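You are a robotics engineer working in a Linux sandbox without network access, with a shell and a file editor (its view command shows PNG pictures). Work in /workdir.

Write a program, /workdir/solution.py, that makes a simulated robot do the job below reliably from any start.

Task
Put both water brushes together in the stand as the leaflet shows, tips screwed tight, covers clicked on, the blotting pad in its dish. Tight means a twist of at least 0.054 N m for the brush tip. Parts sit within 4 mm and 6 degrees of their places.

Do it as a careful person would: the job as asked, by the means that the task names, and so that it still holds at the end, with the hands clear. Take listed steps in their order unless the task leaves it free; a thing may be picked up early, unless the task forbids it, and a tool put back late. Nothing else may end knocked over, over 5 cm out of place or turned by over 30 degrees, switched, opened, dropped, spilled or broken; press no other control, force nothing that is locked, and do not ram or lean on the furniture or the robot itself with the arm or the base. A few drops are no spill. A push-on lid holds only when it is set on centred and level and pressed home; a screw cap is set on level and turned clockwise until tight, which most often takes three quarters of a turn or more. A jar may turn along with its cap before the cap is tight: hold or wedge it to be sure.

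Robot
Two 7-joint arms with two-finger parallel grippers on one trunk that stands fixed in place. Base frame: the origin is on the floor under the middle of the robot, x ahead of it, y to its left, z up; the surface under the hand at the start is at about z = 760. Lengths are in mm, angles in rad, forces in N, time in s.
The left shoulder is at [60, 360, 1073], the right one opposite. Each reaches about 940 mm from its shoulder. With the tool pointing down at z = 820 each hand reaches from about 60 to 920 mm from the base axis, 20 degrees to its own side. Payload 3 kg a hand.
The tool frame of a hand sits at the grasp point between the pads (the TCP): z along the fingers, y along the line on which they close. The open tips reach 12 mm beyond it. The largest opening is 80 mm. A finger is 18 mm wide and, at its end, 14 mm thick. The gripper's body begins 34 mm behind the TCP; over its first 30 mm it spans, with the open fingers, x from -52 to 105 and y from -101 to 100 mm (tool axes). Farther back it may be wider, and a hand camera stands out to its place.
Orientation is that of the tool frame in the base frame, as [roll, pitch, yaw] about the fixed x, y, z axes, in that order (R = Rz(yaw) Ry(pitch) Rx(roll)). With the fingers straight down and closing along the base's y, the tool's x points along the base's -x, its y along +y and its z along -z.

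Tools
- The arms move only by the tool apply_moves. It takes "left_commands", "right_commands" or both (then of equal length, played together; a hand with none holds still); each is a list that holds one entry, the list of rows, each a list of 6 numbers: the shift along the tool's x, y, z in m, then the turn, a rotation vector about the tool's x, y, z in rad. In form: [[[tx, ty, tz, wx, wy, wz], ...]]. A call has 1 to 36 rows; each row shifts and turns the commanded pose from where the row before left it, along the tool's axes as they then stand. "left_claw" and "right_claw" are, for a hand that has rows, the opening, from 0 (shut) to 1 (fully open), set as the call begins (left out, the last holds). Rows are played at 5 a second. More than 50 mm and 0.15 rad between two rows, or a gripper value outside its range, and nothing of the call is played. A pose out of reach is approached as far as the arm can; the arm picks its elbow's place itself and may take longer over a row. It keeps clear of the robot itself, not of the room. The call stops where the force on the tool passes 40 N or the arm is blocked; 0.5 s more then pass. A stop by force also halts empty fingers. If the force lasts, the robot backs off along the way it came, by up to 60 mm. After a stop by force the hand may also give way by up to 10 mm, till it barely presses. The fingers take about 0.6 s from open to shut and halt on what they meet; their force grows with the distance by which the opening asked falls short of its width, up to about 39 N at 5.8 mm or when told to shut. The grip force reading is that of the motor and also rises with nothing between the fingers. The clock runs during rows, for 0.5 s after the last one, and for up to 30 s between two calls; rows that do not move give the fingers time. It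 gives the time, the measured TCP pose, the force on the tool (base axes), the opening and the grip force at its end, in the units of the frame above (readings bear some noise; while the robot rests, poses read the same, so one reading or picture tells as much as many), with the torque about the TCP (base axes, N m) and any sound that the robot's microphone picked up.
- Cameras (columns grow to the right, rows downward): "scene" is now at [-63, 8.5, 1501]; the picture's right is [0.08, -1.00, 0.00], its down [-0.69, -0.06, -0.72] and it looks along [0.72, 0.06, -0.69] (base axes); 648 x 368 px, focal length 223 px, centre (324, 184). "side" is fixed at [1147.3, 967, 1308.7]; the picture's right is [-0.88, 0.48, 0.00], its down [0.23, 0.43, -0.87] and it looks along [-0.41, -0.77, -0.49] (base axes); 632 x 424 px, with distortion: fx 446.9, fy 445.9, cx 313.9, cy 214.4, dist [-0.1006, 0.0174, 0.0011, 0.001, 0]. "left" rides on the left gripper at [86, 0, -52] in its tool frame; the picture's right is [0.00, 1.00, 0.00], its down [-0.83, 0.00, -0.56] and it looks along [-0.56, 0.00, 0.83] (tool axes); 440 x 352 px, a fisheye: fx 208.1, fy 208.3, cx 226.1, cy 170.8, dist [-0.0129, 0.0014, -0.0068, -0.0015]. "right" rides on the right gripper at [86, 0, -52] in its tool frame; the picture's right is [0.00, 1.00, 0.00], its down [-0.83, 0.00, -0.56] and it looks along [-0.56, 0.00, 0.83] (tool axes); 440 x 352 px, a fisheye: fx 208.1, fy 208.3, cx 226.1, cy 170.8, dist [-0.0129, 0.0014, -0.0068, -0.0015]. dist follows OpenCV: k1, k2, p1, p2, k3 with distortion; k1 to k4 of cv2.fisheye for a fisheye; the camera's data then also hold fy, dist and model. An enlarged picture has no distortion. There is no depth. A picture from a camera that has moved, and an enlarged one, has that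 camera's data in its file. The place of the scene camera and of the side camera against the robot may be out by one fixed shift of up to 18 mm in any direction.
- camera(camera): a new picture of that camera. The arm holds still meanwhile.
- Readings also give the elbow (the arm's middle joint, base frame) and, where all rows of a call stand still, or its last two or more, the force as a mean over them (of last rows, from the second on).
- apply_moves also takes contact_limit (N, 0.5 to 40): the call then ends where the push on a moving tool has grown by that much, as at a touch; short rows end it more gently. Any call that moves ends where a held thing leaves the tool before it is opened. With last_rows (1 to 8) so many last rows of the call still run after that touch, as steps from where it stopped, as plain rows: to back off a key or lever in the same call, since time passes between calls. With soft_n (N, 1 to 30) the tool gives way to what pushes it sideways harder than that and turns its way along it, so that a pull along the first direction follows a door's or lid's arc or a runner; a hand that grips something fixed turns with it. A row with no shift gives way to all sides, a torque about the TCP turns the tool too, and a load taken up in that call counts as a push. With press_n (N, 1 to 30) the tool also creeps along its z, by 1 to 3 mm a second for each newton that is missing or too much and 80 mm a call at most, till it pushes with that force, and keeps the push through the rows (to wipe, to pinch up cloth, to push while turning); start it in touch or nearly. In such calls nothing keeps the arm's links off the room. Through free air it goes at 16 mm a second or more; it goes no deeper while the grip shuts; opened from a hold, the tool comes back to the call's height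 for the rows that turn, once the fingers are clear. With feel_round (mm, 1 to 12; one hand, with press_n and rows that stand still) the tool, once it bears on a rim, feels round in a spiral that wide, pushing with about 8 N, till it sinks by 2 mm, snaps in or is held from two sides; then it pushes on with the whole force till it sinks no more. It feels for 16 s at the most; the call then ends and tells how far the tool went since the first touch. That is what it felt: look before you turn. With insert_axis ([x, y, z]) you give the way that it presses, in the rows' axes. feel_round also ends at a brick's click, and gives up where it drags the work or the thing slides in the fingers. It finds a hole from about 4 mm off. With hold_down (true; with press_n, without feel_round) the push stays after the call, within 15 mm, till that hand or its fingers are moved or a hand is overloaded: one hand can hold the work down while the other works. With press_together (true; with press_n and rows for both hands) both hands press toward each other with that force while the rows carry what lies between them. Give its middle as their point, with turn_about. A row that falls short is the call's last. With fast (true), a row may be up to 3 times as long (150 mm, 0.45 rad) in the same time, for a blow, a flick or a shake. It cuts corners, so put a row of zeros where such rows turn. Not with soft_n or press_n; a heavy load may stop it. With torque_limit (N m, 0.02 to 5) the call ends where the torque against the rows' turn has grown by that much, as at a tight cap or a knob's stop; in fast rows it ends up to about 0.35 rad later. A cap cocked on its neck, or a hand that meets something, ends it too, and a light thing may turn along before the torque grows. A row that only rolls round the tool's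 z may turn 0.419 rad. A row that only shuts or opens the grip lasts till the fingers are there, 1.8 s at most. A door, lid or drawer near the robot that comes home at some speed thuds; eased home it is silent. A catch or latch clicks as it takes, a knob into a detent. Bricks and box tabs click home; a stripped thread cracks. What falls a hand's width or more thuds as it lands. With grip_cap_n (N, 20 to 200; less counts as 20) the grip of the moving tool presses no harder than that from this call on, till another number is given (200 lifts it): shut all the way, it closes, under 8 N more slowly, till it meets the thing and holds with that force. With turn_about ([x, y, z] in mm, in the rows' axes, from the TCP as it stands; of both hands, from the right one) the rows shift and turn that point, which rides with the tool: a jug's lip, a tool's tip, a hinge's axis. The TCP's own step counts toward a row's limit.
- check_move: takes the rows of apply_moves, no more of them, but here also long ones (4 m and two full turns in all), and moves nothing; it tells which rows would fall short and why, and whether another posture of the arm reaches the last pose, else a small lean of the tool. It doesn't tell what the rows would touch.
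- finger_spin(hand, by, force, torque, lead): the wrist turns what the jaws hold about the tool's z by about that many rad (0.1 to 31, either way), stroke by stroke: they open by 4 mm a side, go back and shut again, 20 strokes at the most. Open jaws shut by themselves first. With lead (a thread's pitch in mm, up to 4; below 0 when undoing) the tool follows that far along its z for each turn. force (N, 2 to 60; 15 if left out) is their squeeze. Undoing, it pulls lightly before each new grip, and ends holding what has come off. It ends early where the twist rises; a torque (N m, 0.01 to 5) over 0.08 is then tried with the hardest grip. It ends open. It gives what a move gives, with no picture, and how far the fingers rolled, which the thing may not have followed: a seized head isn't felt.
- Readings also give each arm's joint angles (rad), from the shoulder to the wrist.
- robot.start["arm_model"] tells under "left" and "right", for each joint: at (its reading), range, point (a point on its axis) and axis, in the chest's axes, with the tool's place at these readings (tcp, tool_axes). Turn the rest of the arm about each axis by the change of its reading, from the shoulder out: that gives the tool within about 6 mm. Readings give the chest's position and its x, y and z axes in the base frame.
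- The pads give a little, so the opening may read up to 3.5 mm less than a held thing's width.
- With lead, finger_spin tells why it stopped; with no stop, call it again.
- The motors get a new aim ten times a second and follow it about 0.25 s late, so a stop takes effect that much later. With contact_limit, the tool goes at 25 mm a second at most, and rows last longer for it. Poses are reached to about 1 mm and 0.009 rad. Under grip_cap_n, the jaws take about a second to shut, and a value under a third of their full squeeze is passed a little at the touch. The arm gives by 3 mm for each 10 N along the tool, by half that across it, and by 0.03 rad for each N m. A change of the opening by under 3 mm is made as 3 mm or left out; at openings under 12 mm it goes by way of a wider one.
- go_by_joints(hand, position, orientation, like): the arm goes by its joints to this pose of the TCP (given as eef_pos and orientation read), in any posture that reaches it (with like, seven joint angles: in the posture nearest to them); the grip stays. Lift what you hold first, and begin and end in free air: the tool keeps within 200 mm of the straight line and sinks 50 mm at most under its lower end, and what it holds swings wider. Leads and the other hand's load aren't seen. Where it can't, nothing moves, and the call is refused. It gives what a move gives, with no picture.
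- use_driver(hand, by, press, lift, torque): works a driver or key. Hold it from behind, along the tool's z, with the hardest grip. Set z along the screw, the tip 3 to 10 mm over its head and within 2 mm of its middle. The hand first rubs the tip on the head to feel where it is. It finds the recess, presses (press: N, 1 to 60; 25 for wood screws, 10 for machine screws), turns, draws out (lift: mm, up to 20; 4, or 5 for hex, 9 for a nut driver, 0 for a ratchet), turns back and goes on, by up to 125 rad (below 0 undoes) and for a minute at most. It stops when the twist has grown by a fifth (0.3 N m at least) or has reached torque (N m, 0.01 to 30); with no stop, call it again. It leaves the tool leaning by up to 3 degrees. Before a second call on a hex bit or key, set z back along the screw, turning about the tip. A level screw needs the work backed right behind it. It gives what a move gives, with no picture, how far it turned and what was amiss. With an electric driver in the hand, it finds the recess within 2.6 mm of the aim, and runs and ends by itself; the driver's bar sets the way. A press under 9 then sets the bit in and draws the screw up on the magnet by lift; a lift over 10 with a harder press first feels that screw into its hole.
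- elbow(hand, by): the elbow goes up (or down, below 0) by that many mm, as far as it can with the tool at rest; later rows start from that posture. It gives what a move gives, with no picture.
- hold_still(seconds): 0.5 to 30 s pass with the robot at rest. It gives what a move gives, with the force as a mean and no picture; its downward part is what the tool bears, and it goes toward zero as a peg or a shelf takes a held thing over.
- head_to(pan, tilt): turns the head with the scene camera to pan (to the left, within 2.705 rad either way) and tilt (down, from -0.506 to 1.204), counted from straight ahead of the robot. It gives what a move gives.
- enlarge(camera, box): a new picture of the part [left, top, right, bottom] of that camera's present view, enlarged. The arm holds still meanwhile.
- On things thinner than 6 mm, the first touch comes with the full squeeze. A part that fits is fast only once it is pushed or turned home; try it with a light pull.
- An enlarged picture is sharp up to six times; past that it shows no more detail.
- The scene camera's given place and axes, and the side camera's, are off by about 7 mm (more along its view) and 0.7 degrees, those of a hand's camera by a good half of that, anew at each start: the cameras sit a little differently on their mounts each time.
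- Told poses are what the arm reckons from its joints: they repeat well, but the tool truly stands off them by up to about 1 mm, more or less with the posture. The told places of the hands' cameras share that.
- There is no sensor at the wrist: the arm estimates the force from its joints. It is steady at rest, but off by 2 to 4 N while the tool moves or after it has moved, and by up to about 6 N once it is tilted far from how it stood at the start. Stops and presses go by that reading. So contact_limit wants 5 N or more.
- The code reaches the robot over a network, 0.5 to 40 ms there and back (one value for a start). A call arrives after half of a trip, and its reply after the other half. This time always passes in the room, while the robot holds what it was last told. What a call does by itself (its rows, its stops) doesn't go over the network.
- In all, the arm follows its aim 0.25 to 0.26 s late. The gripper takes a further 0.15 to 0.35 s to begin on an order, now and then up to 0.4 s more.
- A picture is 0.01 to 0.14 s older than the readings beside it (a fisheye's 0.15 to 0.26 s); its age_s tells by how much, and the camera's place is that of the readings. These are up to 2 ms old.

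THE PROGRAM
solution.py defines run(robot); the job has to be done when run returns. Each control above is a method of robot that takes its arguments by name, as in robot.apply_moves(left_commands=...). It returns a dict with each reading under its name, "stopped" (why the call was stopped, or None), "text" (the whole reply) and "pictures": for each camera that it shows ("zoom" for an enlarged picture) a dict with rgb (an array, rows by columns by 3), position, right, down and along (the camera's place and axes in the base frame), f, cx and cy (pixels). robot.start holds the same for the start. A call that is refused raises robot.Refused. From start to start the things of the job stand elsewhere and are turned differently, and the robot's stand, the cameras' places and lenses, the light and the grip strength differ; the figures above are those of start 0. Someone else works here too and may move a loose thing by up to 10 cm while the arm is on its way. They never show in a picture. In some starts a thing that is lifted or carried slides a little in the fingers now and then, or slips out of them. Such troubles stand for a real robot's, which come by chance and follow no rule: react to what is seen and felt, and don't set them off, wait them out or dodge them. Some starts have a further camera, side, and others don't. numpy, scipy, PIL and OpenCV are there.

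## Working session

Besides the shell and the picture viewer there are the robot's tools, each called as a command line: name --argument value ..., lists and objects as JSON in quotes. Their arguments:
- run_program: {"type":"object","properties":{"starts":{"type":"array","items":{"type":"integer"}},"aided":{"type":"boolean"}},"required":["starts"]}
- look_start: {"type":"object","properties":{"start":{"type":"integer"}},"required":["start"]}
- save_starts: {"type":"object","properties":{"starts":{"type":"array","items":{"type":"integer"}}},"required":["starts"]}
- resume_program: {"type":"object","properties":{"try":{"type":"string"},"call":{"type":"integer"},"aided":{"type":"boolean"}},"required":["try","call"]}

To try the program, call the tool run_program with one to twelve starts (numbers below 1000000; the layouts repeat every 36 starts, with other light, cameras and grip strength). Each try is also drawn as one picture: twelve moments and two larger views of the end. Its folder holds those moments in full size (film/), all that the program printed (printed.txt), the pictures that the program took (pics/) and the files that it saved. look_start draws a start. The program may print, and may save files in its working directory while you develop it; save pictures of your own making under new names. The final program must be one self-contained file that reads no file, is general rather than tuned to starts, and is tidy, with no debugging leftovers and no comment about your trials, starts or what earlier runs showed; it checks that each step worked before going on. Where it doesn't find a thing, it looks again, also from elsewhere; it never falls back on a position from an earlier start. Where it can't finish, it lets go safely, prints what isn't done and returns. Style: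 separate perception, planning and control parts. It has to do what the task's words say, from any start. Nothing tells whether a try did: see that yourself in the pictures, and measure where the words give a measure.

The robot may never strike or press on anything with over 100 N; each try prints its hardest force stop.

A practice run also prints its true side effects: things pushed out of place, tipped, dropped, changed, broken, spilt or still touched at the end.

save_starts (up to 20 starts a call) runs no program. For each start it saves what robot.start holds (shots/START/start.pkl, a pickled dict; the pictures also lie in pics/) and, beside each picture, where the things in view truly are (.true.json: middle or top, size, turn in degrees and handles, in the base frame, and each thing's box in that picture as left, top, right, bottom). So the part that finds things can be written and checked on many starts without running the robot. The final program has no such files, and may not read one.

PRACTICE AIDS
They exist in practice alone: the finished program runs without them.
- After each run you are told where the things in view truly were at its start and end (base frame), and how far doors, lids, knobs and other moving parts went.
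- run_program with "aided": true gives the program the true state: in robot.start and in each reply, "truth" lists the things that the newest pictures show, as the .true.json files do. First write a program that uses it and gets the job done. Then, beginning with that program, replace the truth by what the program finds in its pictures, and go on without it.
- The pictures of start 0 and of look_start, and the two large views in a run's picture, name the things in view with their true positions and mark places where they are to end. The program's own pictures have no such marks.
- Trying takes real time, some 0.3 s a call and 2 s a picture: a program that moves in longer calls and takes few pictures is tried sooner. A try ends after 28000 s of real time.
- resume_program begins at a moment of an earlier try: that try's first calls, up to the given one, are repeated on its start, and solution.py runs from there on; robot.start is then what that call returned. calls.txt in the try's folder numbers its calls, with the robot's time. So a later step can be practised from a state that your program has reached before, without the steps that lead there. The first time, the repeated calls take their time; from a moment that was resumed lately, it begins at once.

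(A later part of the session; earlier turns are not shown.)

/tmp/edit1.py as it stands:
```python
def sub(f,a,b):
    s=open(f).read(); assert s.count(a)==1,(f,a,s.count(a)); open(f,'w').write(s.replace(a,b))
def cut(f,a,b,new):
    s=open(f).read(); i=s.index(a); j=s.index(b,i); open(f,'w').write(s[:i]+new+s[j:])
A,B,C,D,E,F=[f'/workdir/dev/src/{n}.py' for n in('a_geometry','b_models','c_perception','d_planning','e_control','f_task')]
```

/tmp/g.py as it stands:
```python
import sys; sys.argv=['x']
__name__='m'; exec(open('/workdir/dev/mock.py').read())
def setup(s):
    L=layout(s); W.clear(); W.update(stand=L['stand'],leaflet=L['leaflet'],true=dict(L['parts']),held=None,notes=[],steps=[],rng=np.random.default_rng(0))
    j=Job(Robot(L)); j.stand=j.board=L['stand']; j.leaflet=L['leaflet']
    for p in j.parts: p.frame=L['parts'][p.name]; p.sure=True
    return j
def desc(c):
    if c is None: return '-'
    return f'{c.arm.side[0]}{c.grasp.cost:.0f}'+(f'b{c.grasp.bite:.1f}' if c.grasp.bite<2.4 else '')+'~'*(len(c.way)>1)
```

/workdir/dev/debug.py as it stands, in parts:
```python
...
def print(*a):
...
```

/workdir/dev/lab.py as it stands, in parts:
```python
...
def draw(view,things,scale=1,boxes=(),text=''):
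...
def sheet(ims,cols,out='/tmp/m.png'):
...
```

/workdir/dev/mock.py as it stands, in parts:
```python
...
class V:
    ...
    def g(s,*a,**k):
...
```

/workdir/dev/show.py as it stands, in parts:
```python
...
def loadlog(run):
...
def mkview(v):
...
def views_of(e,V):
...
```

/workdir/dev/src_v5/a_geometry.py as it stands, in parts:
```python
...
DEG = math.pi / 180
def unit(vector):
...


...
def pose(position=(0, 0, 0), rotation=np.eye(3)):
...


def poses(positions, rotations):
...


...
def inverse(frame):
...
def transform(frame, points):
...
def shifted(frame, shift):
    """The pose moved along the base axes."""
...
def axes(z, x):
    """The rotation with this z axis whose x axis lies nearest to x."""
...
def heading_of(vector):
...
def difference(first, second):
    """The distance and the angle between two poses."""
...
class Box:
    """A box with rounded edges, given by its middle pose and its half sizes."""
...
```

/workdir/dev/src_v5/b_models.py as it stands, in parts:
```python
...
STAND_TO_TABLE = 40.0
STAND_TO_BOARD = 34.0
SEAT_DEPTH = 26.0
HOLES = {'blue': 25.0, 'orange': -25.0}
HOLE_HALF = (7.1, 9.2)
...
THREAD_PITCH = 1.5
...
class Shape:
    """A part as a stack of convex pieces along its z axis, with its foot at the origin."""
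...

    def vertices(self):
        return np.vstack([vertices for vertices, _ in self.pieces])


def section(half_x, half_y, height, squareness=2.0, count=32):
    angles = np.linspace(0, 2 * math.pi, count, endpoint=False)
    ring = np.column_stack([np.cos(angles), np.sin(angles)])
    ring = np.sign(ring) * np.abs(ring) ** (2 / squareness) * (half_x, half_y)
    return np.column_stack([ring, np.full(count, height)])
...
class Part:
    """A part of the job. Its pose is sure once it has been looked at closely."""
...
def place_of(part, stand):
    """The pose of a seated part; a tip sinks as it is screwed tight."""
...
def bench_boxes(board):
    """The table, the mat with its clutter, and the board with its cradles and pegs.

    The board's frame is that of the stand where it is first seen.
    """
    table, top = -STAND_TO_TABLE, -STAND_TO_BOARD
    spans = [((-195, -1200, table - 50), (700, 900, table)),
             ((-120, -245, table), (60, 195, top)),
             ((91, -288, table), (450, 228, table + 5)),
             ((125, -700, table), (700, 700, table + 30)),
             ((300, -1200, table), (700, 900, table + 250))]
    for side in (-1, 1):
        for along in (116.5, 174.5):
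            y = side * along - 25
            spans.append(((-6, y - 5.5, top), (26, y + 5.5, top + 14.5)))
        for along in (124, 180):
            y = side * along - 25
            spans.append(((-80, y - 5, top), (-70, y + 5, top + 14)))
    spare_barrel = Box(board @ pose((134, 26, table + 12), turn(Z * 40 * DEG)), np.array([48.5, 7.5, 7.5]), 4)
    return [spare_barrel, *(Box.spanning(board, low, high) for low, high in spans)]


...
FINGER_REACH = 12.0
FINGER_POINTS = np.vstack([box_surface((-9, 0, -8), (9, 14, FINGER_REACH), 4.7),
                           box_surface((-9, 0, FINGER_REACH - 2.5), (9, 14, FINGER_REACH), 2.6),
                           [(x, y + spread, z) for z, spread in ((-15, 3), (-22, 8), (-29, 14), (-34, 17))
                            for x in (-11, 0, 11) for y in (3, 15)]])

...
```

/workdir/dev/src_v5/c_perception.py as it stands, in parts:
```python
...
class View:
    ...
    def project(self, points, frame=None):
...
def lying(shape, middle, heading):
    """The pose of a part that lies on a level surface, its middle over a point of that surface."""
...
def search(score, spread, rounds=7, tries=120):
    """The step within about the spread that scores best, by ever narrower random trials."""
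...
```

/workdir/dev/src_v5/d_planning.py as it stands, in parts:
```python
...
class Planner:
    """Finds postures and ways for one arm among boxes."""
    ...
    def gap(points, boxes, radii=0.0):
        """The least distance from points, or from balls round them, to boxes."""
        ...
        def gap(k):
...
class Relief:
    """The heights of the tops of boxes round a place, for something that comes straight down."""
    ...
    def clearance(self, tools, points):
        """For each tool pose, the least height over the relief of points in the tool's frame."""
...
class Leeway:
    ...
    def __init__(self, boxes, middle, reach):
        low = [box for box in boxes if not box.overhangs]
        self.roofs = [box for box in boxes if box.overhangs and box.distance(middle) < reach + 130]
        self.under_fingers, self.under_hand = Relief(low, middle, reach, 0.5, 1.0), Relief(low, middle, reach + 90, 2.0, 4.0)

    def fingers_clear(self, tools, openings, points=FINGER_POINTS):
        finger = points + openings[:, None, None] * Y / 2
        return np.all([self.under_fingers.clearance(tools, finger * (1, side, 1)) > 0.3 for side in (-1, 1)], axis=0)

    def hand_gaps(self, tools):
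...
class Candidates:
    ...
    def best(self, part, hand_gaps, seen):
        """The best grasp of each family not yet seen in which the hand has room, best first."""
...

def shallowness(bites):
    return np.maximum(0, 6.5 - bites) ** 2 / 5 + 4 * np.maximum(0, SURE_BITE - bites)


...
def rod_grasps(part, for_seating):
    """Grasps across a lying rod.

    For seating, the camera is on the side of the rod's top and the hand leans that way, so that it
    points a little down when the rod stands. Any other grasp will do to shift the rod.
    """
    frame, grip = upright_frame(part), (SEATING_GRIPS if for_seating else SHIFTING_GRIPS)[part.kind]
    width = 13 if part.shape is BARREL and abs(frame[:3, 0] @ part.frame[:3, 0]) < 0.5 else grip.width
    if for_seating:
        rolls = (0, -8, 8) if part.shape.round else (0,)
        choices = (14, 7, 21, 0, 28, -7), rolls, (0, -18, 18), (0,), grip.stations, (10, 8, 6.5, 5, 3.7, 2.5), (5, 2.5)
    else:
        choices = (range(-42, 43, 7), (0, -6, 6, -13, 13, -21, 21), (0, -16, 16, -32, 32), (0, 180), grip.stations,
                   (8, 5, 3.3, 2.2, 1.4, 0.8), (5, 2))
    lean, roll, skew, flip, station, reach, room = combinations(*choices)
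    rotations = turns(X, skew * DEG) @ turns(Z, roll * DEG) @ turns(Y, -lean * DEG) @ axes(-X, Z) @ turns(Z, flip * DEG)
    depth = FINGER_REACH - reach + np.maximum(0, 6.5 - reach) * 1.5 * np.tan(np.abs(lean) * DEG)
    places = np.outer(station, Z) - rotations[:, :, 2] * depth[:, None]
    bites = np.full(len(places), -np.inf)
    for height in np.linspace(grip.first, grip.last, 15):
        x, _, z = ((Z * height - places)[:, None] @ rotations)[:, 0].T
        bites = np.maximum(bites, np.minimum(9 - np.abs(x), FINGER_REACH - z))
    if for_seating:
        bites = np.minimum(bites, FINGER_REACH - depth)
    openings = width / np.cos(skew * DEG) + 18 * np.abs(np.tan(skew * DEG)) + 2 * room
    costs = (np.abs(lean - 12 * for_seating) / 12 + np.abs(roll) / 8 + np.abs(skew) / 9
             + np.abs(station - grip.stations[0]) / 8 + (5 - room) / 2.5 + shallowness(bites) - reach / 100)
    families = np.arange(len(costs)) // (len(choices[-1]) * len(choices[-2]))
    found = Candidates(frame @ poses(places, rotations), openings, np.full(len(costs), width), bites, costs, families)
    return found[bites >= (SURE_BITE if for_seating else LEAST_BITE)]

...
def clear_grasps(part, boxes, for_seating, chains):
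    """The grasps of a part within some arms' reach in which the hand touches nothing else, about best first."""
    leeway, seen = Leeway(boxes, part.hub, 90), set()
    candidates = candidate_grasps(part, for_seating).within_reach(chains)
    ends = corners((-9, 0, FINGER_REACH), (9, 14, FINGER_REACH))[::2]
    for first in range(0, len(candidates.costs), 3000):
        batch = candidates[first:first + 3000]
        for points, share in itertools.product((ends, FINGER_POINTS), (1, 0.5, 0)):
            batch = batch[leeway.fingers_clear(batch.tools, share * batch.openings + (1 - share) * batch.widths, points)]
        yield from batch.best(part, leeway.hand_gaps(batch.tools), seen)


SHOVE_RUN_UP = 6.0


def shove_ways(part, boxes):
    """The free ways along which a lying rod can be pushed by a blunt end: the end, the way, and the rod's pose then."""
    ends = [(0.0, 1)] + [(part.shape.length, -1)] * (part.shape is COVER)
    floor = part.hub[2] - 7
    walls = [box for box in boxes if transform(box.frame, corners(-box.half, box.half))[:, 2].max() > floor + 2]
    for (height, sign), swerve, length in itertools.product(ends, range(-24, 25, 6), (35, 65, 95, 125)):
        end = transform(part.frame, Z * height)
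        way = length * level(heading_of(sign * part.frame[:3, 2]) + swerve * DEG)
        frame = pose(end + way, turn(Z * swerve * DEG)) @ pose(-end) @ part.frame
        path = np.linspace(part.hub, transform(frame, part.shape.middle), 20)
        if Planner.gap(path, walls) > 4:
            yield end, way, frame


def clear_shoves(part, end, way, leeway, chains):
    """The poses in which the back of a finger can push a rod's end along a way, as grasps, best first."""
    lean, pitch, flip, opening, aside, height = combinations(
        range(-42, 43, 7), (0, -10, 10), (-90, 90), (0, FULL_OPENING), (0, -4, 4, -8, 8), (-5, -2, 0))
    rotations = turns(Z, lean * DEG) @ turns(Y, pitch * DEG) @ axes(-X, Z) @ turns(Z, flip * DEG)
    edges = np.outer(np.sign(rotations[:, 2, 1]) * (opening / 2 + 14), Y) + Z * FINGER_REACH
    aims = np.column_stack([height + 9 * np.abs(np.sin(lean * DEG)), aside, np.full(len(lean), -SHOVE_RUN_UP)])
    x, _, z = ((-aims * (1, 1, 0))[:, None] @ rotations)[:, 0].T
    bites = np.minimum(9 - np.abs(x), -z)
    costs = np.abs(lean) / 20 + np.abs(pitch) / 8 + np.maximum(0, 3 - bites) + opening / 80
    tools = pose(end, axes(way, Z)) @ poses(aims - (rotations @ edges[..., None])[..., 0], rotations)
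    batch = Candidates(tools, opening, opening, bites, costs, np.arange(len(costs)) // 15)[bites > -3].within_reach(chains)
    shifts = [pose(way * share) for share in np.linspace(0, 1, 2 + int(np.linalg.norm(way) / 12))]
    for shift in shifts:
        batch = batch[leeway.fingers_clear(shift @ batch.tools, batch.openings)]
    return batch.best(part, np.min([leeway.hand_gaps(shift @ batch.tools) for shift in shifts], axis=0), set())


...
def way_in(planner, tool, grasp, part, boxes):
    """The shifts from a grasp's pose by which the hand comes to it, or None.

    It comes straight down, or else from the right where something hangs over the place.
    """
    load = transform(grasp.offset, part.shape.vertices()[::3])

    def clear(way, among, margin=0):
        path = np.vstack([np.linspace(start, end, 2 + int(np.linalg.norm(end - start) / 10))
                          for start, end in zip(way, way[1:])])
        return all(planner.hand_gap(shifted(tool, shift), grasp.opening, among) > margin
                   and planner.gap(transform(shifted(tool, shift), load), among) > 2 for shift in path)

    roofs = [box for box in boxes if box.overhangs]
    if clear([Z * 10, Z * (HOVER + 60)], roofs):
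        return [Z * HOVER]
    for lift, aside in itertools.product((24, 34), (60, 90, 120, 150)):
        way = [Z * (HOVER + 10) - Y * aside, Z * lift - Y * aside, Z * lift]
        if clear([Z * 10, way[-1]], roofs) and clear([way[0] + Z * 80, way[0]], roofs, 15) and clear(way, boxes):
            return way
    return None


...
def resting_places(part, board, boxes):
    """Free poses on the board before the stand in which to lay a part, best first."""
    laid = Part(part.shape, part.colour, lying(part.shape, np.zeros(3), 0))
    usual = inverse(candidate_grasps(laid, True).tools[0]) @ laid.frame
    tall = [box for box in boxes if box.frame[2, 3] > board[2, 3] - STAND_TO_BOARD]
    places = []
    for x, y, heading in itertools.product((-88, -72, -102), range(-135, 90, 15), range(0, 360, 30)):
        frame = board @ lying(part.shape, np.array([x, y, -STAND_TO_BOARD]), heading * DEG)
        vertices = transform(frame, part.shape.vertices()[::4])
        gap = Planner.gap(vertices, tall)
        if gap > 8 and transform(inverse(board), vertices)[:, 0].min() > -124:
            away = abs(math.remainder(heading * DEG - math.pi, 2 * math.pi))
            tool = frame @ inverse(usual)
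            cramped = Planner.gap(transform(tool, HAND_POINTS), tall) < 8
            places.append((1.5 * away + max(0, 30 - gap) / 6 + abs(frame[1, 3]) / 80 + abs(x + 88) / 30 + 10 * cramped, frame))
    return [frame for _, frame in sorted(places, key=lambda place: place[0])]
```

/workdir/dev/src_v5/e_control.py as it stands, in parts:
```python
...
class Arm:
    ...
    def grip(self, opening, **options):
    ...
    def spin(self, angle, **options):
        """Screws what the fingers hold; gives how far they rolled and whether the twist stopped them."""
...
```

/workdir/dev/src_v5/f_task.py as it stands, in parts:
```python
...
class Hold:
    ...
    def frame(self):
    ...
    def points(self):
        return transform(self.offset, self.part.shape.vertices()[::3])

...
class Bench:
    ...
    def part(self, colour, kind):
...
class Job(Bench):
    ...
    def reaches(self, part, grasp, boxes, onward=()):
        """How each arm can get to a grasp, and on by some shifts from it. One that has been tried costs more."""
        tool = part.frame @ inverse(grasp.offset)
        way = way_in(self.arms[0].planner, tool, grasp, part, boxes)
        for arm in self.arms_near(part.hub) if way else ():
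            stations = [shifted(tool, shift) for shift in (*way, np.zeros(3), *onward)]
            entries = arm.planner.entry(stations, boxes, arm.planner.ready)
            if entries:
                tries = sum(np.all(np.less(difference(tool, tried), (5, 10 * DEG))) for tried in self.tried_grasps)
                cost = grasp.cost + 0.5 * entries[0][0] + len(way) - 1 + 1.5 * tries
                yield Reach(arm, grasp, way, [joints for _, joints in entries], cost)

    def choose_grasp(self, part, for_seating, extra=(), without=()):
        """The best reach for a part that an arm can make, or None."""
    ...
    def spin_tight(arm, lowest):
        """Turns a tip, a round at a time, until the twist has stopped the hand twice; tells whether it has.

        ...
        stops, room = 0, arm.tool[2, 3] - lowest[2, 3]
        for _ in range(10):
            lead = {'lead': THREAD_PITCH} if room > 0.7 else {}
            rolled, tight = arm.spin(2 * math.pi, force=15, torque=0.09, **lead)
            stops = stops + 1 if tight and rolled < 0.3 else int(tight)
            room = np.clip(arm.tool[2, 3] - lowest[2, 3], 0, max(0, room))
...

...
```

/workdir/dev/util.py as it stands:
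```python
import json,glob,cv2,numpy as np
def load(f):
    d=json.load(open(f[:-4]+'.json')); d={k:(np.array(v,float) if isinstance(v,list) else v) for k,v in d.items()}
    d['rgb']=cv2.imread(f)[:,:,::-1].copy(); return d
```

```bash
cd /workdir; for s in 17 27; do echo == $s; grep -E "spin right|spin left|spin \(|screw" runs/034_start$s/trace.txt | cut -c1-170 | head -24; done; head -5 runs/034_start12/calls.txt; sed -n '243,248p' runs/034_start12/calls.txt | cut -c1-400; ls runs/034_start12
```

```text
== 17
[559 701s] spin (6.283, False) [629.7 131.1 889.7] F [4.3 1.6 2.6] q7 -0.778 
[561 732s] spin (6.283, False) [629.6 129.2 889. ] F [ 2.7  0.5 -1. ] q7 -0.749 
[563 762s] spin (6.283, False) [629.  130.  888.2] F [2.8 1.5 1.3] q7 -0.737 
[565 805s] spin (6.283, False) [629.9 129.6 888.1] F [3.3 1.6 0.7] q7 1.484 
[567 837s] spin (3.107, True) [629.8 129.9 887.8] F [1.7 1.4 1.4] q7 -0.417 
[570 852s] spin (0.576, True) [629.9 129.5 887.9] F [1.7 2.4 0.5] q7 0.019 
[573 868s] spin (0.576, True) [629.3 130.3 887.8] F [1.4 1.5 0.9] q7 -0.016 
[576 889s] spin (2.478, True) [629.9 129.9 887.8] F [3.1 0.6 0.2] q7 0.77 
[579 918s] spin (1.885, True) [628.4 129.7 887.7] F [2.2 1.5 0.1] q7 0.419 
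[582 933s] spin (0.157, True) [629.8 130.1 887.4] F [2.9 1.  1.2] q7 -0.412 
[589 942s] screw blue tip [([630.0, 130.0, 821.0], 89.0), ([630.0, 80.0, 821.0], 90.0), ([630.0, 76.0, 783.0], -90.0)] 
[676 1076s] spin (6.283, False) [629.9  79.9 889.5] F [2.7 0.5 1.1] q7 -0.82 
[678 1107s] spin (6.283, False) [628.7  80.  888.6] F [0.6 1.  1. ] q7 -0.785 
[680 1138s] spin (6.283, False) [629.9  79.5 886.9] F [1.2 1.4 1.5] q7 -0.777 
[682 1151s] spin (0.052, True) [629.7  81.  887. ] F [2.1 2.1 1.1] q7 -0.555 
[685 1165s] spin (0.209, True) [629.8  79.6 887.2] F [ 1.5 -0.2  0.7] q7 -0.461 
[692 1174s] screw orange tip [([630.0, 130.0, 821.0], 89.0), ([630.0, 80.0, 821.0], 93.0), ([630.0, 76.0, 783.0], -90.0)] 
== 27
[636 825s] spin (6.283, False) [679.9  80.6 890.4] F [ 2.  -0.6  0.3] q7 -0.894 
[638 856s] spin (6.283, False) [680.   79.9 888.9] F [1.8 0.  0.7] q7 -0.857 
[640 886s] spin (6.283, False) [679.9  79.5 887.6] F [-0.9  0.2 -0.5] q7 -0.852 
[642 905s] spin (1.85, True) [679.   80.3 888. ] F [ 1.4 -0.6  0.1] q7 1.272 
[645 925s] spin (0.942, True) [679.9  79.8 888. ] F [1.4 0.1 0.1] q7 0.216 
[648 968s] spin (6.283, False) [680.8  79.  888. ] F [ 0.3 -1.4  0.2] q7 1.426 
[650 986s] spin (0.209, True) [679.6  80.  887.7] F [1.  0.1 0.2] q7 -0.552 
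[653 999s] spin (0.192, True) [680.3  79.8 887.6] F [ 0.5 -1.  -0.2] q7 -0.546 
[660 1008s] screw blue tip [([680.0, 80.0, 821.0], 89.0), ([680.0, 30.0, 821.0], 90.0), ([680.0, 26.0, 783.0], -90.0)] 
[824 1243s] spin (6.283, False) [680.   30.  889.5] F [-0.4 -0.5 -0.4] q7 -0.932 
[826 1273s] spin (6.283, False) [679.9  30.4 888.3] F [ 1.9 -0.1 -0.8] q7 -0.906 
[828 1304s] spin (6.283, False) [679.7  30.  887.2] F [ 0.4 -1.4  1.6] q7 -0.885 
[830 1318s] spin (0.14, True) [680.3  30.4 887.2] F [ 0.6 -1.   0.1] q7 -0.654 
[833 1333s] spin (0.401, True) [680.4  29.8 888. ] F [ 0.8 -2.2  0.1] q7 -0.389 
[836 1347s] spin (0.035, True) [680.4  30.7 887.1] F [ 0.6 -1.6  0.3] q7 -0.667 
[843 1356s] screw orange tip [([680.0, 80.0, 821.0], 89.0), ([680.0, 30.0, 821.0], 91.0), ([680.0, 26.0, 783.0], -90.0)] 
1 2.3 s go_by_joints
2 3.8 s go_by_joints
3 5.8 s go_by_joints
4 7.1 s go_by_joints
5 8.2 s head_to
243 303.6 s apply_moves
244 304.9 s apply_moves
245 307.0 s apply_moves
246 309.0 s apply_moves
247 310.7 s apply_moves
248 312.7 s hold_still
calls.txt
film
film.png
log.pkl
pics
printed.txt
solution.py
trace.txt
```

```bash
cd /workdir; cat dev/show.py | head -30; python3 - <<'E'
import glob,re
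rows=[]
for f in sorted(glob.glob('/workdir/runs/03[0-4]_*/trace.txt')):
    L=open(f).read().splitlines()
    for i,l in enumerate(L):
        m=re.search(r'TAKE (\w+ \w+) (\w+) (\w+) bite ([\d.]+) off (\[.*?\]) toolz (\[.*?\]) open (\d+)',l)
        if not m: continue
        res=next((k for k in L[i+1:] if 'close_on' in k or 'Setback' in k or ' take ' in k or 'TAKE' in k),'')
        if 'pad' in m[1]: continue
        if int(m[7])>28 or float(m[4])<5 or 'Setback' in res: print(f.split('/')[3],m[1],m[2],'bite',m[4],m[5],m[6],'open',m[7],'->',res.split('] ',1)[-1][:60])
E
```

```text
exec(open('/workdir/dev/lab.py').read())
def loadlog(run):
    d=sorted(glob.glob(f'/workdir/runs/{run}*'))[0]
    return pickle.load(open(d+'/log.pkl','rb'))
def mkview(v):
    o=View.__new__(View); o.rgb=v['rgb'].astype(np.float32); o.frame=v['frame'].copy(); o.focal=v['focal']; o.centre=v['centre']; o.size=np.array(o.rgb.shape[1::-1]); o.screens=[Box(f,h) for f,h in v['screens']]; o.n=v['n']; return o
def shape_of(e):
    for s in [PAD,BARREL,COVER,TIPS.get(e['colour'],PAD)]+([standing_shape(e['colour'],0),standing_shape(e['colour'],1)] if e['colour'] in HOLES else []):
        if s.name==e['kind'] and (s.name!='barrel' or abs(s.pieces[0][0][0,2]-e['pieces'][0][0][0,2])<1): return s
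def views_of(e,V):
    vs=[mkview(V[n]) for n in e['views']]
    for v,f in zip(vs,e.get('frames',[])): v.frame=f.copy()
    return vs
def others_of(e):
    out=[]
    for k,c,f in e['others']:
        s={'pad':PAD,'barrel':BARREL,'cover':COVER,'tip':TIPS.get(c),'label':labels(np.eye(4))[0].shape}[k]; out.append(Part(s,c,f))
    return out
if __name__=='__main__':
    L,V=loadlog(sys.argv[1]); lo,hi=int(sys.argv[2]),int(sys.argv[3]); who=sys.argv[4] if len(sys.argv)>4 else ''
    ims=[]
    for e in L:
        if e['what']=='fit' and e['views'] and lo<=max(e['views'])<=hi and who in e['who']:
            for v in views_of(e,V): ims.append(draw(v,[(shape_of(e),e['frame'])],1,[Box(f,h) for f,h in e['boxes']],f"{v.n} {e['who']} {e['support']:.2f} {e['cover']:.2f}"))
    print(len(ims),[i.shape for i in ims[:3]]); sheet(ims[:12],min(4,len(ims)))
034_start1 blue cover shift bite 1.1 [12.14  0.83 12.09] [-0.97 -0.07  0.23] open 31 -> close_on left blue cover w 13.8 F 27.6 dz 0.5 
034_start1 blue barrel fetch bite 2.7 [ 9.07  0.   58.26] [-0.97 -0.   -0.24] open 27 -> close_on right blue barrel w 16.2 F 28.0 dz 0.4 
034_start1 orange barrel fetch bite 4.7 [ 7.22 -0.   56.89] [-0.99 -0.   -0.12] open 27 -> close_on right orange barrel w 16.2 F 28.2 dz 0.2 
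034_start1 orange tip shift bite 4.0 [ 4.   -0.03 -3.  ] [-1.    0.01 -0.  ] open 26 -> close_on right orange tip w 15.0 F 28.4 dz 0.2 
034_start12 blue barrel fetch bite 9.0 [ 1.87 -0.22 50.68] [-0.93  0.11 -0.34] open 34 -> Setback: the fingers did not close on the blue barrel.
034_start12 blue barrel fetch bite 9.0 [ 1.87 -0.22 50.68] [-0.93  0.11 -0.34] open 34 -> Setback: the fingers did not close on the blue barrel.
034_start12 blue barrel fetch bite 9.0 [ 1.87 -0.22 50.68] [-0.93  0.11 -0.34] open 34 -> Setback: the fingers did not close on the blue barrel.
034_start12 blue barrel fetch bite 9.0 [ 1.87 -0.22 50.68] [-0.93  0.11 -0.34] open 34 -> Setback: the fingers did not close on the blue barrel.
034_start12 blue barrel fetch bite 9.0 [ 1.87 -0.22 50.68] [-0.93  0.11 -0.34] open 34 -> Setback: the fingers did not close on the blue barrel.
034_start12 blue barrel fetch bite 2.7 [ 9.07  0.   58.26] [-0.97  0.   -0.24] open 27 -> close_on right blue barrel w 16.0 F 44.0 dz -0.0 
034_start12 blue tip shift bite 3.4 [8.65 0.87 5.25] [-0.99 -0.1  -0.03] open 32 -> close_on left blue tip w 14.8 F 43.9 dz 0.2 
034_start13 orange tip shift bite 0.6 [12.64  0.03 14.85] [-0.93 -0.   -0.36] open 20 -> close_on left orange tip w 14.7 F 27.4 dz -0.5 
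034_start13 blue barrel fetch bite 2.7 [ 9.07 -0.   58.26] [-0.97 -0.   -0.24] open 27 -> close_on right blue barrel w 16.1 F 28.1 dz 0.0 
034_start13 blue tip shift bite 3.3 [ 9.22 -0.64 10.96] [-0.99  0.07 -0.1 ] open 40 -> close_on left blue tip w 15.2 F 28.2 dz 0.5 
034_start13 blue cover fetch bite 4.4 [ 7.34 -0.   27.83] [-0.97  0.   -0.24] open 25 -> close_on right blue cover w 14.0 F 28.0 dz 0.2 
034_start17 blue cover shift bite 5.1 [ 7.22 -0.47 23.25] [-0.99  0.06  0.1 ] open 39 -> close_on left blue cover w 13.9 F 37.8 dz 0.1 
034_start21 blue tip shift bite 1.3 [11.55 -4.48  0.5 ] [-0.74  0.29  0.61] open 40 -> Setback: the fingers did not close on the blue tip.
034_start27 orange cover fetch bite 2.5 [ 9.41 -1.32 26.  ] [-0.99  0.14  0.  ] open 25 -> close_on right orange cover w 13.9 F 33.5 dz -0.1 
034_start3 blue tip shift bite 2.2 [10.51 -0.38  1.24] [-0.99  0.04 -0.12] open 32 -> close_on left blue tip w 14.4 F 34.2 dz -0.7 
034_start3 orange tip fetch bite 6.5 [5.46 0.18 9.36] [-0.99 -0.03  0.12] open 33 -> close_on left orange tip w 15.2 F 34.7 dz 0.5 
034_start3 orange cover fetch bite 6.5 [ 5.5  0.  26. ] [-1. -0.  0.] open 32 -> close_on left orange cover w 14.0 F 33.5 dz 1.0 
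034_start31 orange tip shift bite 4.8 [ 7.23 -0.42 15.75] [-0.99  0.06 -0.1 ] open 40 -> close_on left orange tip w 15.0 F 36.3 dz 0.5 
034_start6 blue tip shift bite 2.6 [11.39 -1.35  5.63] [-0.93  0.11  0.36] open 40 -> Setback: the fingers did not close on the blue tip.
034_start6 blue tip shift bite 2.6 [11.39 -1.35  5.63] [-0.93  0.11  0.36] open 40 -> Setback: the fingers did not close on the blue tip.
034_start6 blue tip shift bite 5.1 [ 7.21 -1.32  1.34] [-0.88  0.16  0.45] open 34 -> close_on left blue tip w 14.5 F 28.3 dz 1.7 
034_start6 blue cover fetch bite 6.5 [ 5.5 -0.  26. ] [-1.  0. -0.] open 32 -> close_on left blue cover w 14.1 F 28.8 dz 1.0 
034_start9 blue tip fetch bite 4.7 [7.15 0.73 8.85] [-0.98 -0.1   0.16] open 33 -> close_on left blue tip w 15.0 F 41.4 dz 0.4 
034_start9 orange tip fetch bite 6.5 [5.46 0.15 9.36] [-0.99 -0.03  0.12] open 33 -> close_on right orange tip w 14.8 F 41.2 dz 0.6 
034_start9 blue cover shift bite 5.1 [ 7.22 -0.47 23.25] [-0.99  0.06  0.1 ] open 39 -> close_on left blue cover w 13.9 F 41.4 dz 0.2 
```

```bash
cd /workdir; cat > /tmp/v.py <<'E'
import sys; A=sys.argv[1:]
exec(open('/workdir/dev/lab.py').read())
LOG,VIEWS=pickle.load(open(glob.glob(f'/workdir/runs/{A[0]}/log.pkl')[0],'rb'))
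class VV(View):
    def __init__(s,d): s.rgb=d['rgb'].astype(np.float32); s.frame=d['frame']; s.focal=d['focal']; s.centre=d['centre']; s.screens=[Box(*b) for b in d['screens']]
ims=[]
for n in map(int,A[1:]):
    v=VV(VIEWS[n]); th=[]
    for e in LOG:
        if e['what']=='fit' and n in e['views']: th=[(Shape(e['kind'],e['pieces'],[],1),e['frame'])]; print(n,e['frame'][:3,3],heading_of(e['frame'][:3,0])/DEG,v.frame[:3,3],v.frame[:3,0])
    ims.append(draw(v,th,400/v.rgb.shape[1],text=str(n)))
sheet(ims,3)
E
python3 /tmp/v.py 034_start27 183 227 309; sed -n '181,188p' runs/034_start27/calls.txt
```

```text
183 [633.86 145.71 765.64] 1.1718962048118886 [716.53 148.96 888.09] [ 0.02 -1.   -0.  ]
181 219.4 s go_by_joints
182 220.4 s hold_still
183 220.5 s enlarge
184 221.8 s apply_moves
185 223.0 s apply_moves
186 225.8 s apply_moves
187 227.5 s apply_moves
188 229.6 s hold_stillTraceback (most recent call last):
  File "/tmp/v.py", line 11, in <module>
    ims.append(draw(v,th,400/v.rgb.shape[1],text=str(n)))
               ~~~~^^^^^^^^^^^^^^^^^^^^^^^^^^^^^^^^^^^^^
  File "<string>", line 8, in draw
  File "/workdir/dev/src/c_perception.py", line 397, in outline
    keep = view.shows(transform(frame, points), boxes)
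  File "/workdir/dev/src/c_perception.py", line 36, in shows
    shown = ((pixels > 2) & (pixels < self.size - 3)).all(axis=-1)
                                      ^^^^^^^^^
AttributeError: 'VV' object has no attribute 'size'
```

View /tmp/m.png

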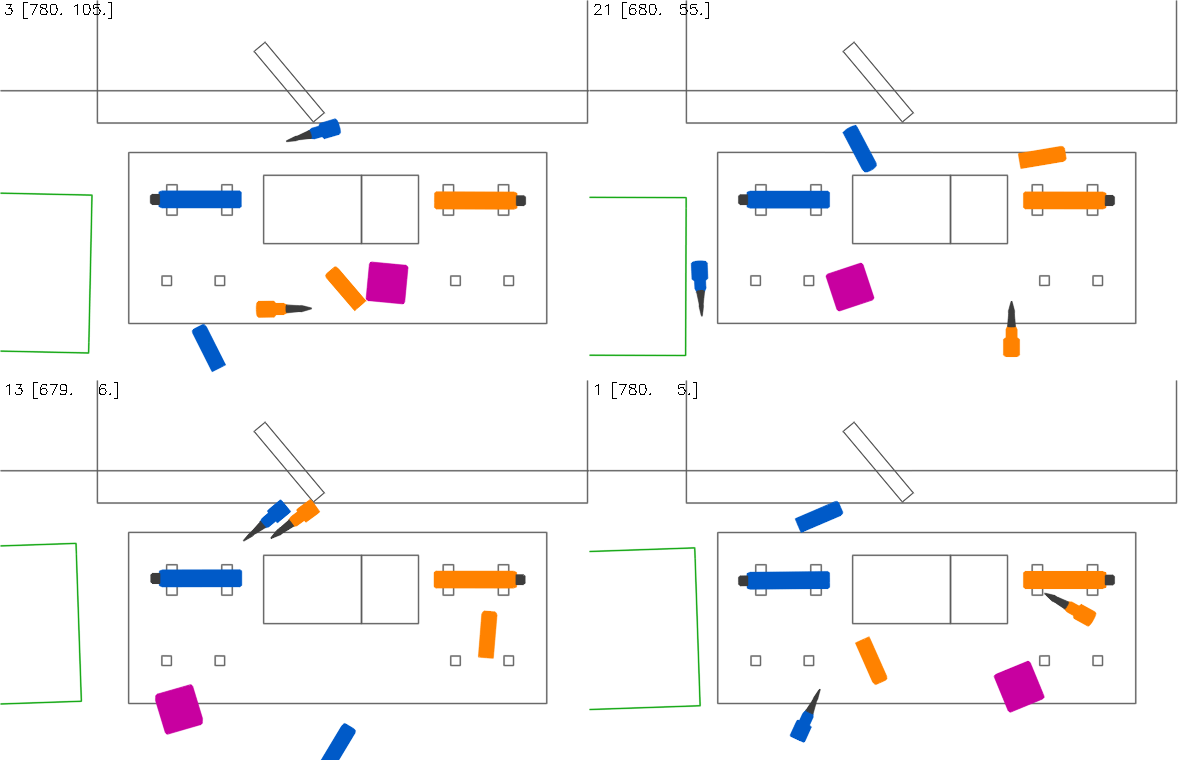

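```bash
cd /workdir; python3 dev/show.py 034_start27 170 310 last_look; python3 - <<'E'
import sys; sys.argv=['x']; __name__='m'
exec(open('/workdir/dev/show.py').read())
L,V=loadlog('034_start27')
for e in L:
    if e['what']=='fit' and e['who']=='last_look' and e['kind']=='pad':
        v=views_of(e,V)[0]; print(v.n,e['frame'][:3,3],e['frame'][:3,0],v.frame[:3,3],v.frame[:3,0],v.frame[:3,2])
    if e['what']=='stand' and max(e['views'])<200: print(e['frame'][:3,3])
E
```

```text
4 [(440, 440, 3), (440, 440, 3), (440, 440, 3)]
[679.98  55.22 799.97]
[680.2   55.1  799.87]
[680.88  55.49 799.87]
[680.88  55.49 799.87]
151 [633.22 200.35 765.48] [ 1.   -0.    0.06] [628.09 221.39 936.08] [ 1.   -0.    0.06] [ 0.06  0.19 -0.98]
[680.88  55.48 799.87]
183 [633.86 145.71 765.64] [1.   0.02 0.01] [716.53 148.96 888.09] [ 0.02 -1.   -0.  ] [-0.55 -0.01 -0.84]
[680.88  55.48 799.87]
227 [633.77 146.09 765.57] [ 1.    0.03 -0.04] [550.67 142.95 888.27] [-0.02  1.    0.01] [ 0.55  0.02 -0.84]
271 [634.3  146.22 765.1 ] [ 1.    0.03 -0.03] [550.19 142.06 886.17] [-0.02  1.    0.01] [ 0.56  0.02 -0.83]
309 [634.   145.66 765.14] [ 1.    0.02 -0.  ] [631.54 216.07 904.65] [1.   0.02 0.  ] [ 0.01 -0.37 -0.93]
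```

View /tmp/m.png

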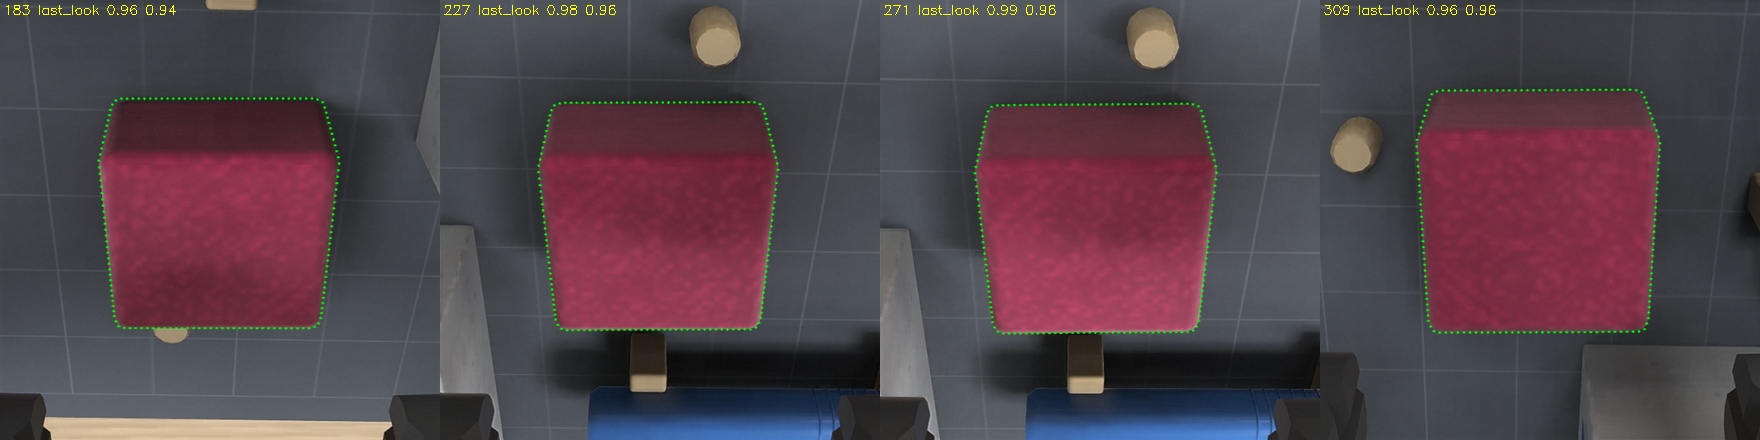

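```bash
cd /workdir; python3 - <<'E'
import sys; sys.argv=['x']; __name__='m'
exec(open('/workdir/dev/show.py').read())
L,V=loadlog('034_start21')
st=[e for e in L if e['what']=='stand'][3]['frame']
ims=[]
ns=[n for n in V if 540<n<640]; print(ns)
for n in ns:
    v=mkview(V[n]); im=draw(v,[],440/v.rgb.shape[1],text=str(n)); s=440/v.rgb.shape[1]; ok=False
    for x,c in((-195,(0,0,255)),(-180,(0,255,0))):
        P=transform(st,[(x,y,-40) for y in range(-400,400,10)])
        for u in v.project(P):
            if 0<u[0]<v.size[0] and 0<u[1]<v.size[1]: cv2.circle(im,tuple((u*s).astype(int)),1,c,-1); ok=True
    if ok: ims.append(im)
sheet(ims[:4],4)
E
```

```text
[544, 553, 583, 586, 591, 596, 604, 612, 620, 629, 639]
```

View /tmp/m.png

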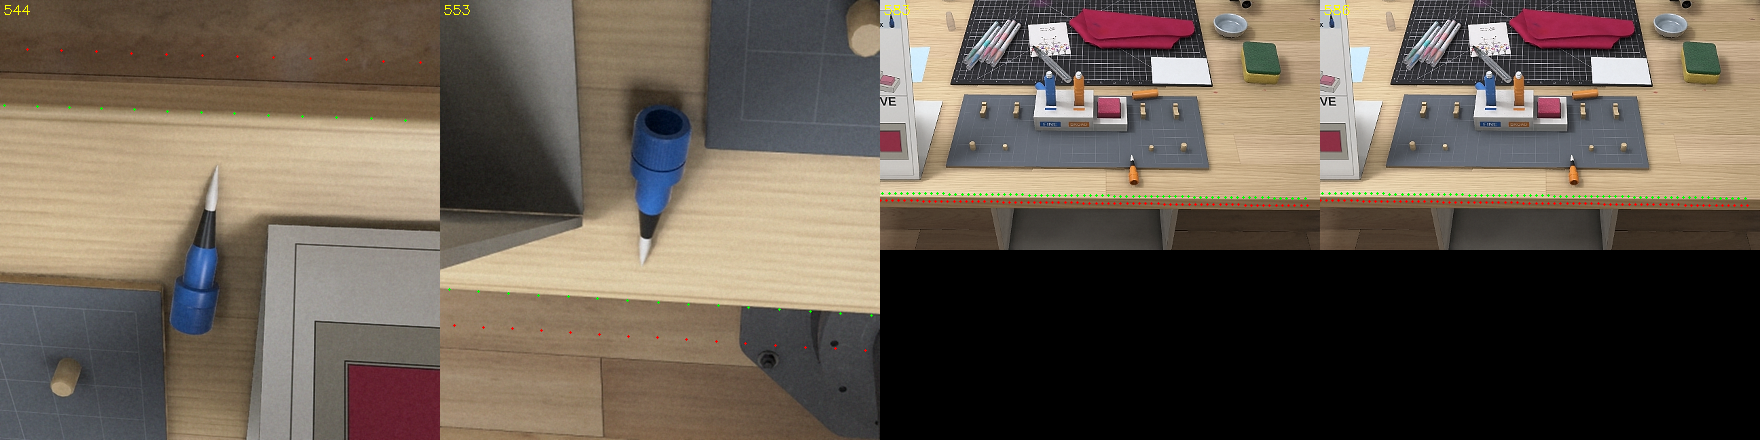

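```bash
cd /workdir; export OMP_NUM_THREADS=1 OPENBLAS_NUM_THREADS=1; cat > /tmp/e9.py <<'E'
exec(open('/tmp/edit1.py').read())
sub(B,'''    def vertices(self):
        return np.vstack([vertices for vertices, _ in self.pieces])
''','''    def vertices(self):
        return np.vstack([vertices for vertices, _ in self.pieces])

    def skin(self):
        """Points spread evenly over the surface."""
        return np.vstack([section(x, y, height, 2 if self.round else 12, 8) for x, y, low, high, _ in self.bounds
                          for height in np.linspace(low, high, 2 + int((high - low) / 10))])
''')
sub(F,"return transform(self.offset, self.part.shape.vertices()[::3])","return transform(self.offset, self.part.shape.skin())")
sub(D,"load = transform(grasp.offset, part.shape.vertices()[::3])","load = transform(grasp.offset, part.shape.skin())")
sub(D,"vertices = transform(frame, part.shape.vertices()[::4])","vertices = transform(frame, part.shape.skin())")
sub(B,'''STAND_TO_BOARD = 34.0
''','''STAND_TO_BOARD = 34.0
TABLE_EDGE = -180.0
''')
sub(B,"((-195, -1200, table - 50)","((TABLE_EDGE - 15, -1200, table - 50)")
sub(B,"for z, spread in ((-15, 3), (-22, 8), (-29, 14), (-34, 17))","for z, spread in ((-9, 0), (-15, 3), (-22, 8), (-29, 14), (-34, 17))")
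sub(B,"for x in (-11, 0, 11) for y in (3, 15)","for x in (-11.5, 0, 11.5) for y in (3, 15)")
sub(D,'''    if for_seating:
        rolls = (0, -8, 8) if part.shape.round else (0,)
        choices = (14, 7, 21, 0, 28, -7), rolls, (0, -18, 18), (0,), grip.stations, (10, 8, 6.5, 5, 3.7, 2.5), (5, 2.5)
    else:
        choices = (range(-42, 43, 7), (0, -6, 6, -13, 13, -21, 21), (0, -16, 16, -32, 32), (0, 180), grip.stations,
''','''    if for_seating:
        rolls, skews = ((0, -8, 8), (0, -9, 9, -18, 18)) if part.shape.round else ((0,), (0,))
        choices = (14, 7, 21, 0, 28, -7), rolls, skews, (0,), grip.stations, (10, 8, 6.5, 5, 3.7, 2.5), (5, 2.5)
    else:
        skews = (0, -16, 16, -32, 32) if part.shape.round else (0,)
        choices = (range(-42, 43, 7), (0, -6, 6, -13, 13, -21, 21), skews, (0, 180), grip.stations,
''')
sub(D,'''    bites = np.full(len(places), -np.inf)
    for height in np.linspace(grip.first, grip.last, 15):
        x, _, z = ((Z * height - places)[:, None] @ rotations)[:, 0].T
        bites = np.maximum(bites, np.minimum(9 - np.abs(x), FINGER_REACH - z))
''','''    flanks = unit(rotations[:, :, 1] * (1, 1, 0)) * width / 2
    heights = np.outer(np.linspace(grip.first, grip.last, 15), Z)
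    bites = np.min([bite_on(heights + (side * flanks - places)[:, None], rotations) for side in (-1, 1)], axis=0)
''')
sub(D,'''def shallowness(bites):''','''def bite_on(offsets, rotations):
    """For each turn of the tool, how far the fingers' faces reach past the best of some points."""
    local = offsets @ rotations
    return np.minimum(9 - np.abs(local[..., 0]), FINGER_REACH - local[..., 2]).max(axis=1)


def shallowness(bites):''')
sub(D,'''    x, _, z = ((-aims * (1, 1, 0))[:, None] @ rotations)[:, 0].T
    bites = np.minimum(9 - np.abs(x), -z)
    costs = np.abs(lean) / 20 + np.abs(pitch) / 8 + np.maximum(0, 3 - bites) + opening / 80
    tools = pose(end, axes(way, Z)) @ poses(aims - (rotations @ edges[..., None])[..., 0], rotations)
''','''    places = aims - (rotations @ edges[..., None])[..., 0]
    bites = bite_on(-(places + Z * SHOVE_RUN_UP)[:, None], rotations)
    costs = np.abs(lean) / 20 + np.abs(pitch) / 8 + np.maximum(0, 3 - bites) + opening / 80
    tools = pose(end, axes(way, Z)) @ poses(places, rotations)
''')
sub(D,'''        self.under_fingers, self.under_hand = Relief(low, middle, reach, 0.5, 1.0), Relief(low, middle, reach + 90, 2.0, 4.0)

    def fingers_clear(self, tools, openings, points=FINGER_POINTS):
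        finger = points + openings[:, None, None] * Y / 2
        return np.all([self.under_fingers.clearance(tools, finger * (1, side, 1)) > 0.3 for side in (-1, 1)], axis=0)
''','''        self.snug, self.roomy = Relief(low, middle, reach, 0.5, 1.0), Relief(low, middle, reach, 1.0, 3.0)
        self.under_hand = Relief(low, middle, reach + 90, 2.0, 4.0)

    def fingers_clear(self, tools, openings, points=FINGER_POINTS, roomy=False):
        finger, relief = points + openings[:, None, None] * Y / 2, self.roomy if roomy else self.snug
        return np.all([relief.clearance(tools, finger * (1, side, 1)) > 0.3 for side in (-1, 1)], axis=0)
''')
sub(D,'''        yield from batch.best(part, leeway.hand_gaps(batch.tools), seen)
''','''        batch.costs += 1.5 * ~leeway.fingers_clear(batch.tools, batch.openings, roomy=True)
        yield from batch.best(part, leeway.hand_gaps(batch.tools), seen)
''')
sub(D,'def shove_ways(part, boxes):','def shove_ways(part, board, boxes):')
sub(D,'(35, 65, 95, 125)):','(35, 50, 65, 95, 125)):')
sub(D,'''        if Planner.gap(path, walls) > 4:
''','''        on_table = transform(inverse(board) @ frame, part.shape.hub)[0] > TABLE_EDGE + 40
        if on_table and Planner.gap(path, walls) > 4:
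''')
sub(F,'shove_ways(part, boxes)','shove_ways(part, self.board, boxes)')
sub(F,'''                tries = sum(np.all(np.less(difference(tool, tried), (5, 10 * DEG))) for tried in self.tried_grasps)
                cost = grasp.cost + 0.5 * entries[0][0] + len(way) - 1 + 1.5 * tries
''','''                tries = sum(alike(tool, tried) for tried in self.tried_grasps)
                cost = grasp.cost + 0.5 * entries[0][0] + len(way) - 1 + 2 * tries
''')
sub(D,'''SHOVE_RUN_UP = 6.0
''','''def alike(first, second):
    """Whether the fingers stand about the same way in two tool poses."""
    agreement = np.abs((first[:3, 1:3] * second[:3, 1:3]).sum(axis=0))
    return difference(first, second)[0] < 5 and agreement.min() > math.cos(10 * DEG)


SHOVE_RUN_UP = 6.0
''')
sub(F,'''        for _ in range(10):
            lead = {'lead': THREAD_PITCH} if room > 0.7 else {}
            rolled, tight = arm.spin(2 * math.pi, force=15, torque=0.09, **lead)
''','''        for squeeze in [15] * 3 + [25] * 9:
            lead = {'lead': THREAD_PITCH} if room > 0.7 else {}
            rolled, tight = arm.spin(2 * math.pi, force=squeeze, torque=0.09, **lead)
''')
E
python3 /tmp/e9.py; cat > /tmp/s.py <<'E'
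import sys; A=sys.argv[1:]
exec(open('/tmp/g.py').read())
j=setup(21); p=j.parts[3]
for q in j.parts[:3]: q.seated=True; q.frame=place_of(q,j.stand)
for y in (214,207,200,193):
    row=[]
    for x in (-105,-115,-122,-129,-136):
        o=[]
        for h in (183,195):
            f=j.board@lying(p.shape,np.array([x,y,-40.]),h*DEG); f=shifted(f,(transform(j.board,(x,y,0))-transform(f,p.shape.hub))*(1,1,0))
            o.append(desc(j.choose_grasp(Part(p.shape,p.colour,f),False,without=[p])))
        row.append('/'.join(o))
    print(y,row,flush=True)
E
(timeout 560 python3 /tmp/s.py > /tmp/m0.txt 2>&1) & (for k in 0 1 2; do timeout 500 python3 dev/mock.py -seed $k 21; done; python3 dev/mock.py 3 13 6 12) > /tmp/m1.txt 2>&1; wait; cat /tmp/m0.txt /tmp/m1.txt
```

```text
214 ['-/-', '-/-', '-/-', '-/-', '-/-']
207 ['-/-', '-/-', '-/-', '-/-', '-/-']
200 ['l13~/l23b1.0~', 'l20b1.1~/-', 'r14b1.2/-', 'r4/r7', 'r3/l7']
193 ['l20b1.1/l17b1.2', 'l12b2.2/l11b2.3', 'l12b2.2/l11b2.3', 'r4/r6', 'r2/r3']
21  cpu 98 sw 552 mpadR0 bbarL0 obarR0 btip>>L3[-48. -12.]~ btip*L15b1.1 btipR1 otipR0 bcov*L1 bcovR1 ocovR2 | blue tip cannot be reached. x2 Done.
21  cpu 50 sw 558 mpadR0 bbarL0 obarR0 btip>>L4[-49.  -8.]~ btip*R21b0.7 btipR1 otipR0 bcov*L1 bcovR1 ocovR2 | blue tip cannot be reached. x3 Done.
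21  cpu 104 sw 527 mpadR0 bbarL0 obarR0 btip>>L8[-63. -16.]~ btipR4 otipR0 bcov*L1 bcovR1 ocovR2 | blue tip cannot be reached. x3 Done.
3  cpu 22 sw 502 mpadL2 btip>>L11[-8. 95.] btip*L9b2.1 bbarL0 obarR0 btipR1 otipL4 bcovL1 ocovL3 | Done.
13  cpu 27 sw 654 mpadR0 bbar*L-0 otip*L17b0.9 bbarR3 obarR0 btip*L9 btipR1 otipL1 bcovR1 ocovR1 | orange tip cannot be reached. blue tip cannot be reached. x2 Done.
6  cpu 18 sw 508 mpadR0 bbarL3 obarR0 btip*L10~ btipR1 otipR0 bcovL3 ocov*R2 ocovL1 | Done.
12  cpu 17 sw 473 mpadR0 bbar*L-0 bbarR2 obarR0 btipL7 otipL0 bcovL0 ocovR1 | Done.
```

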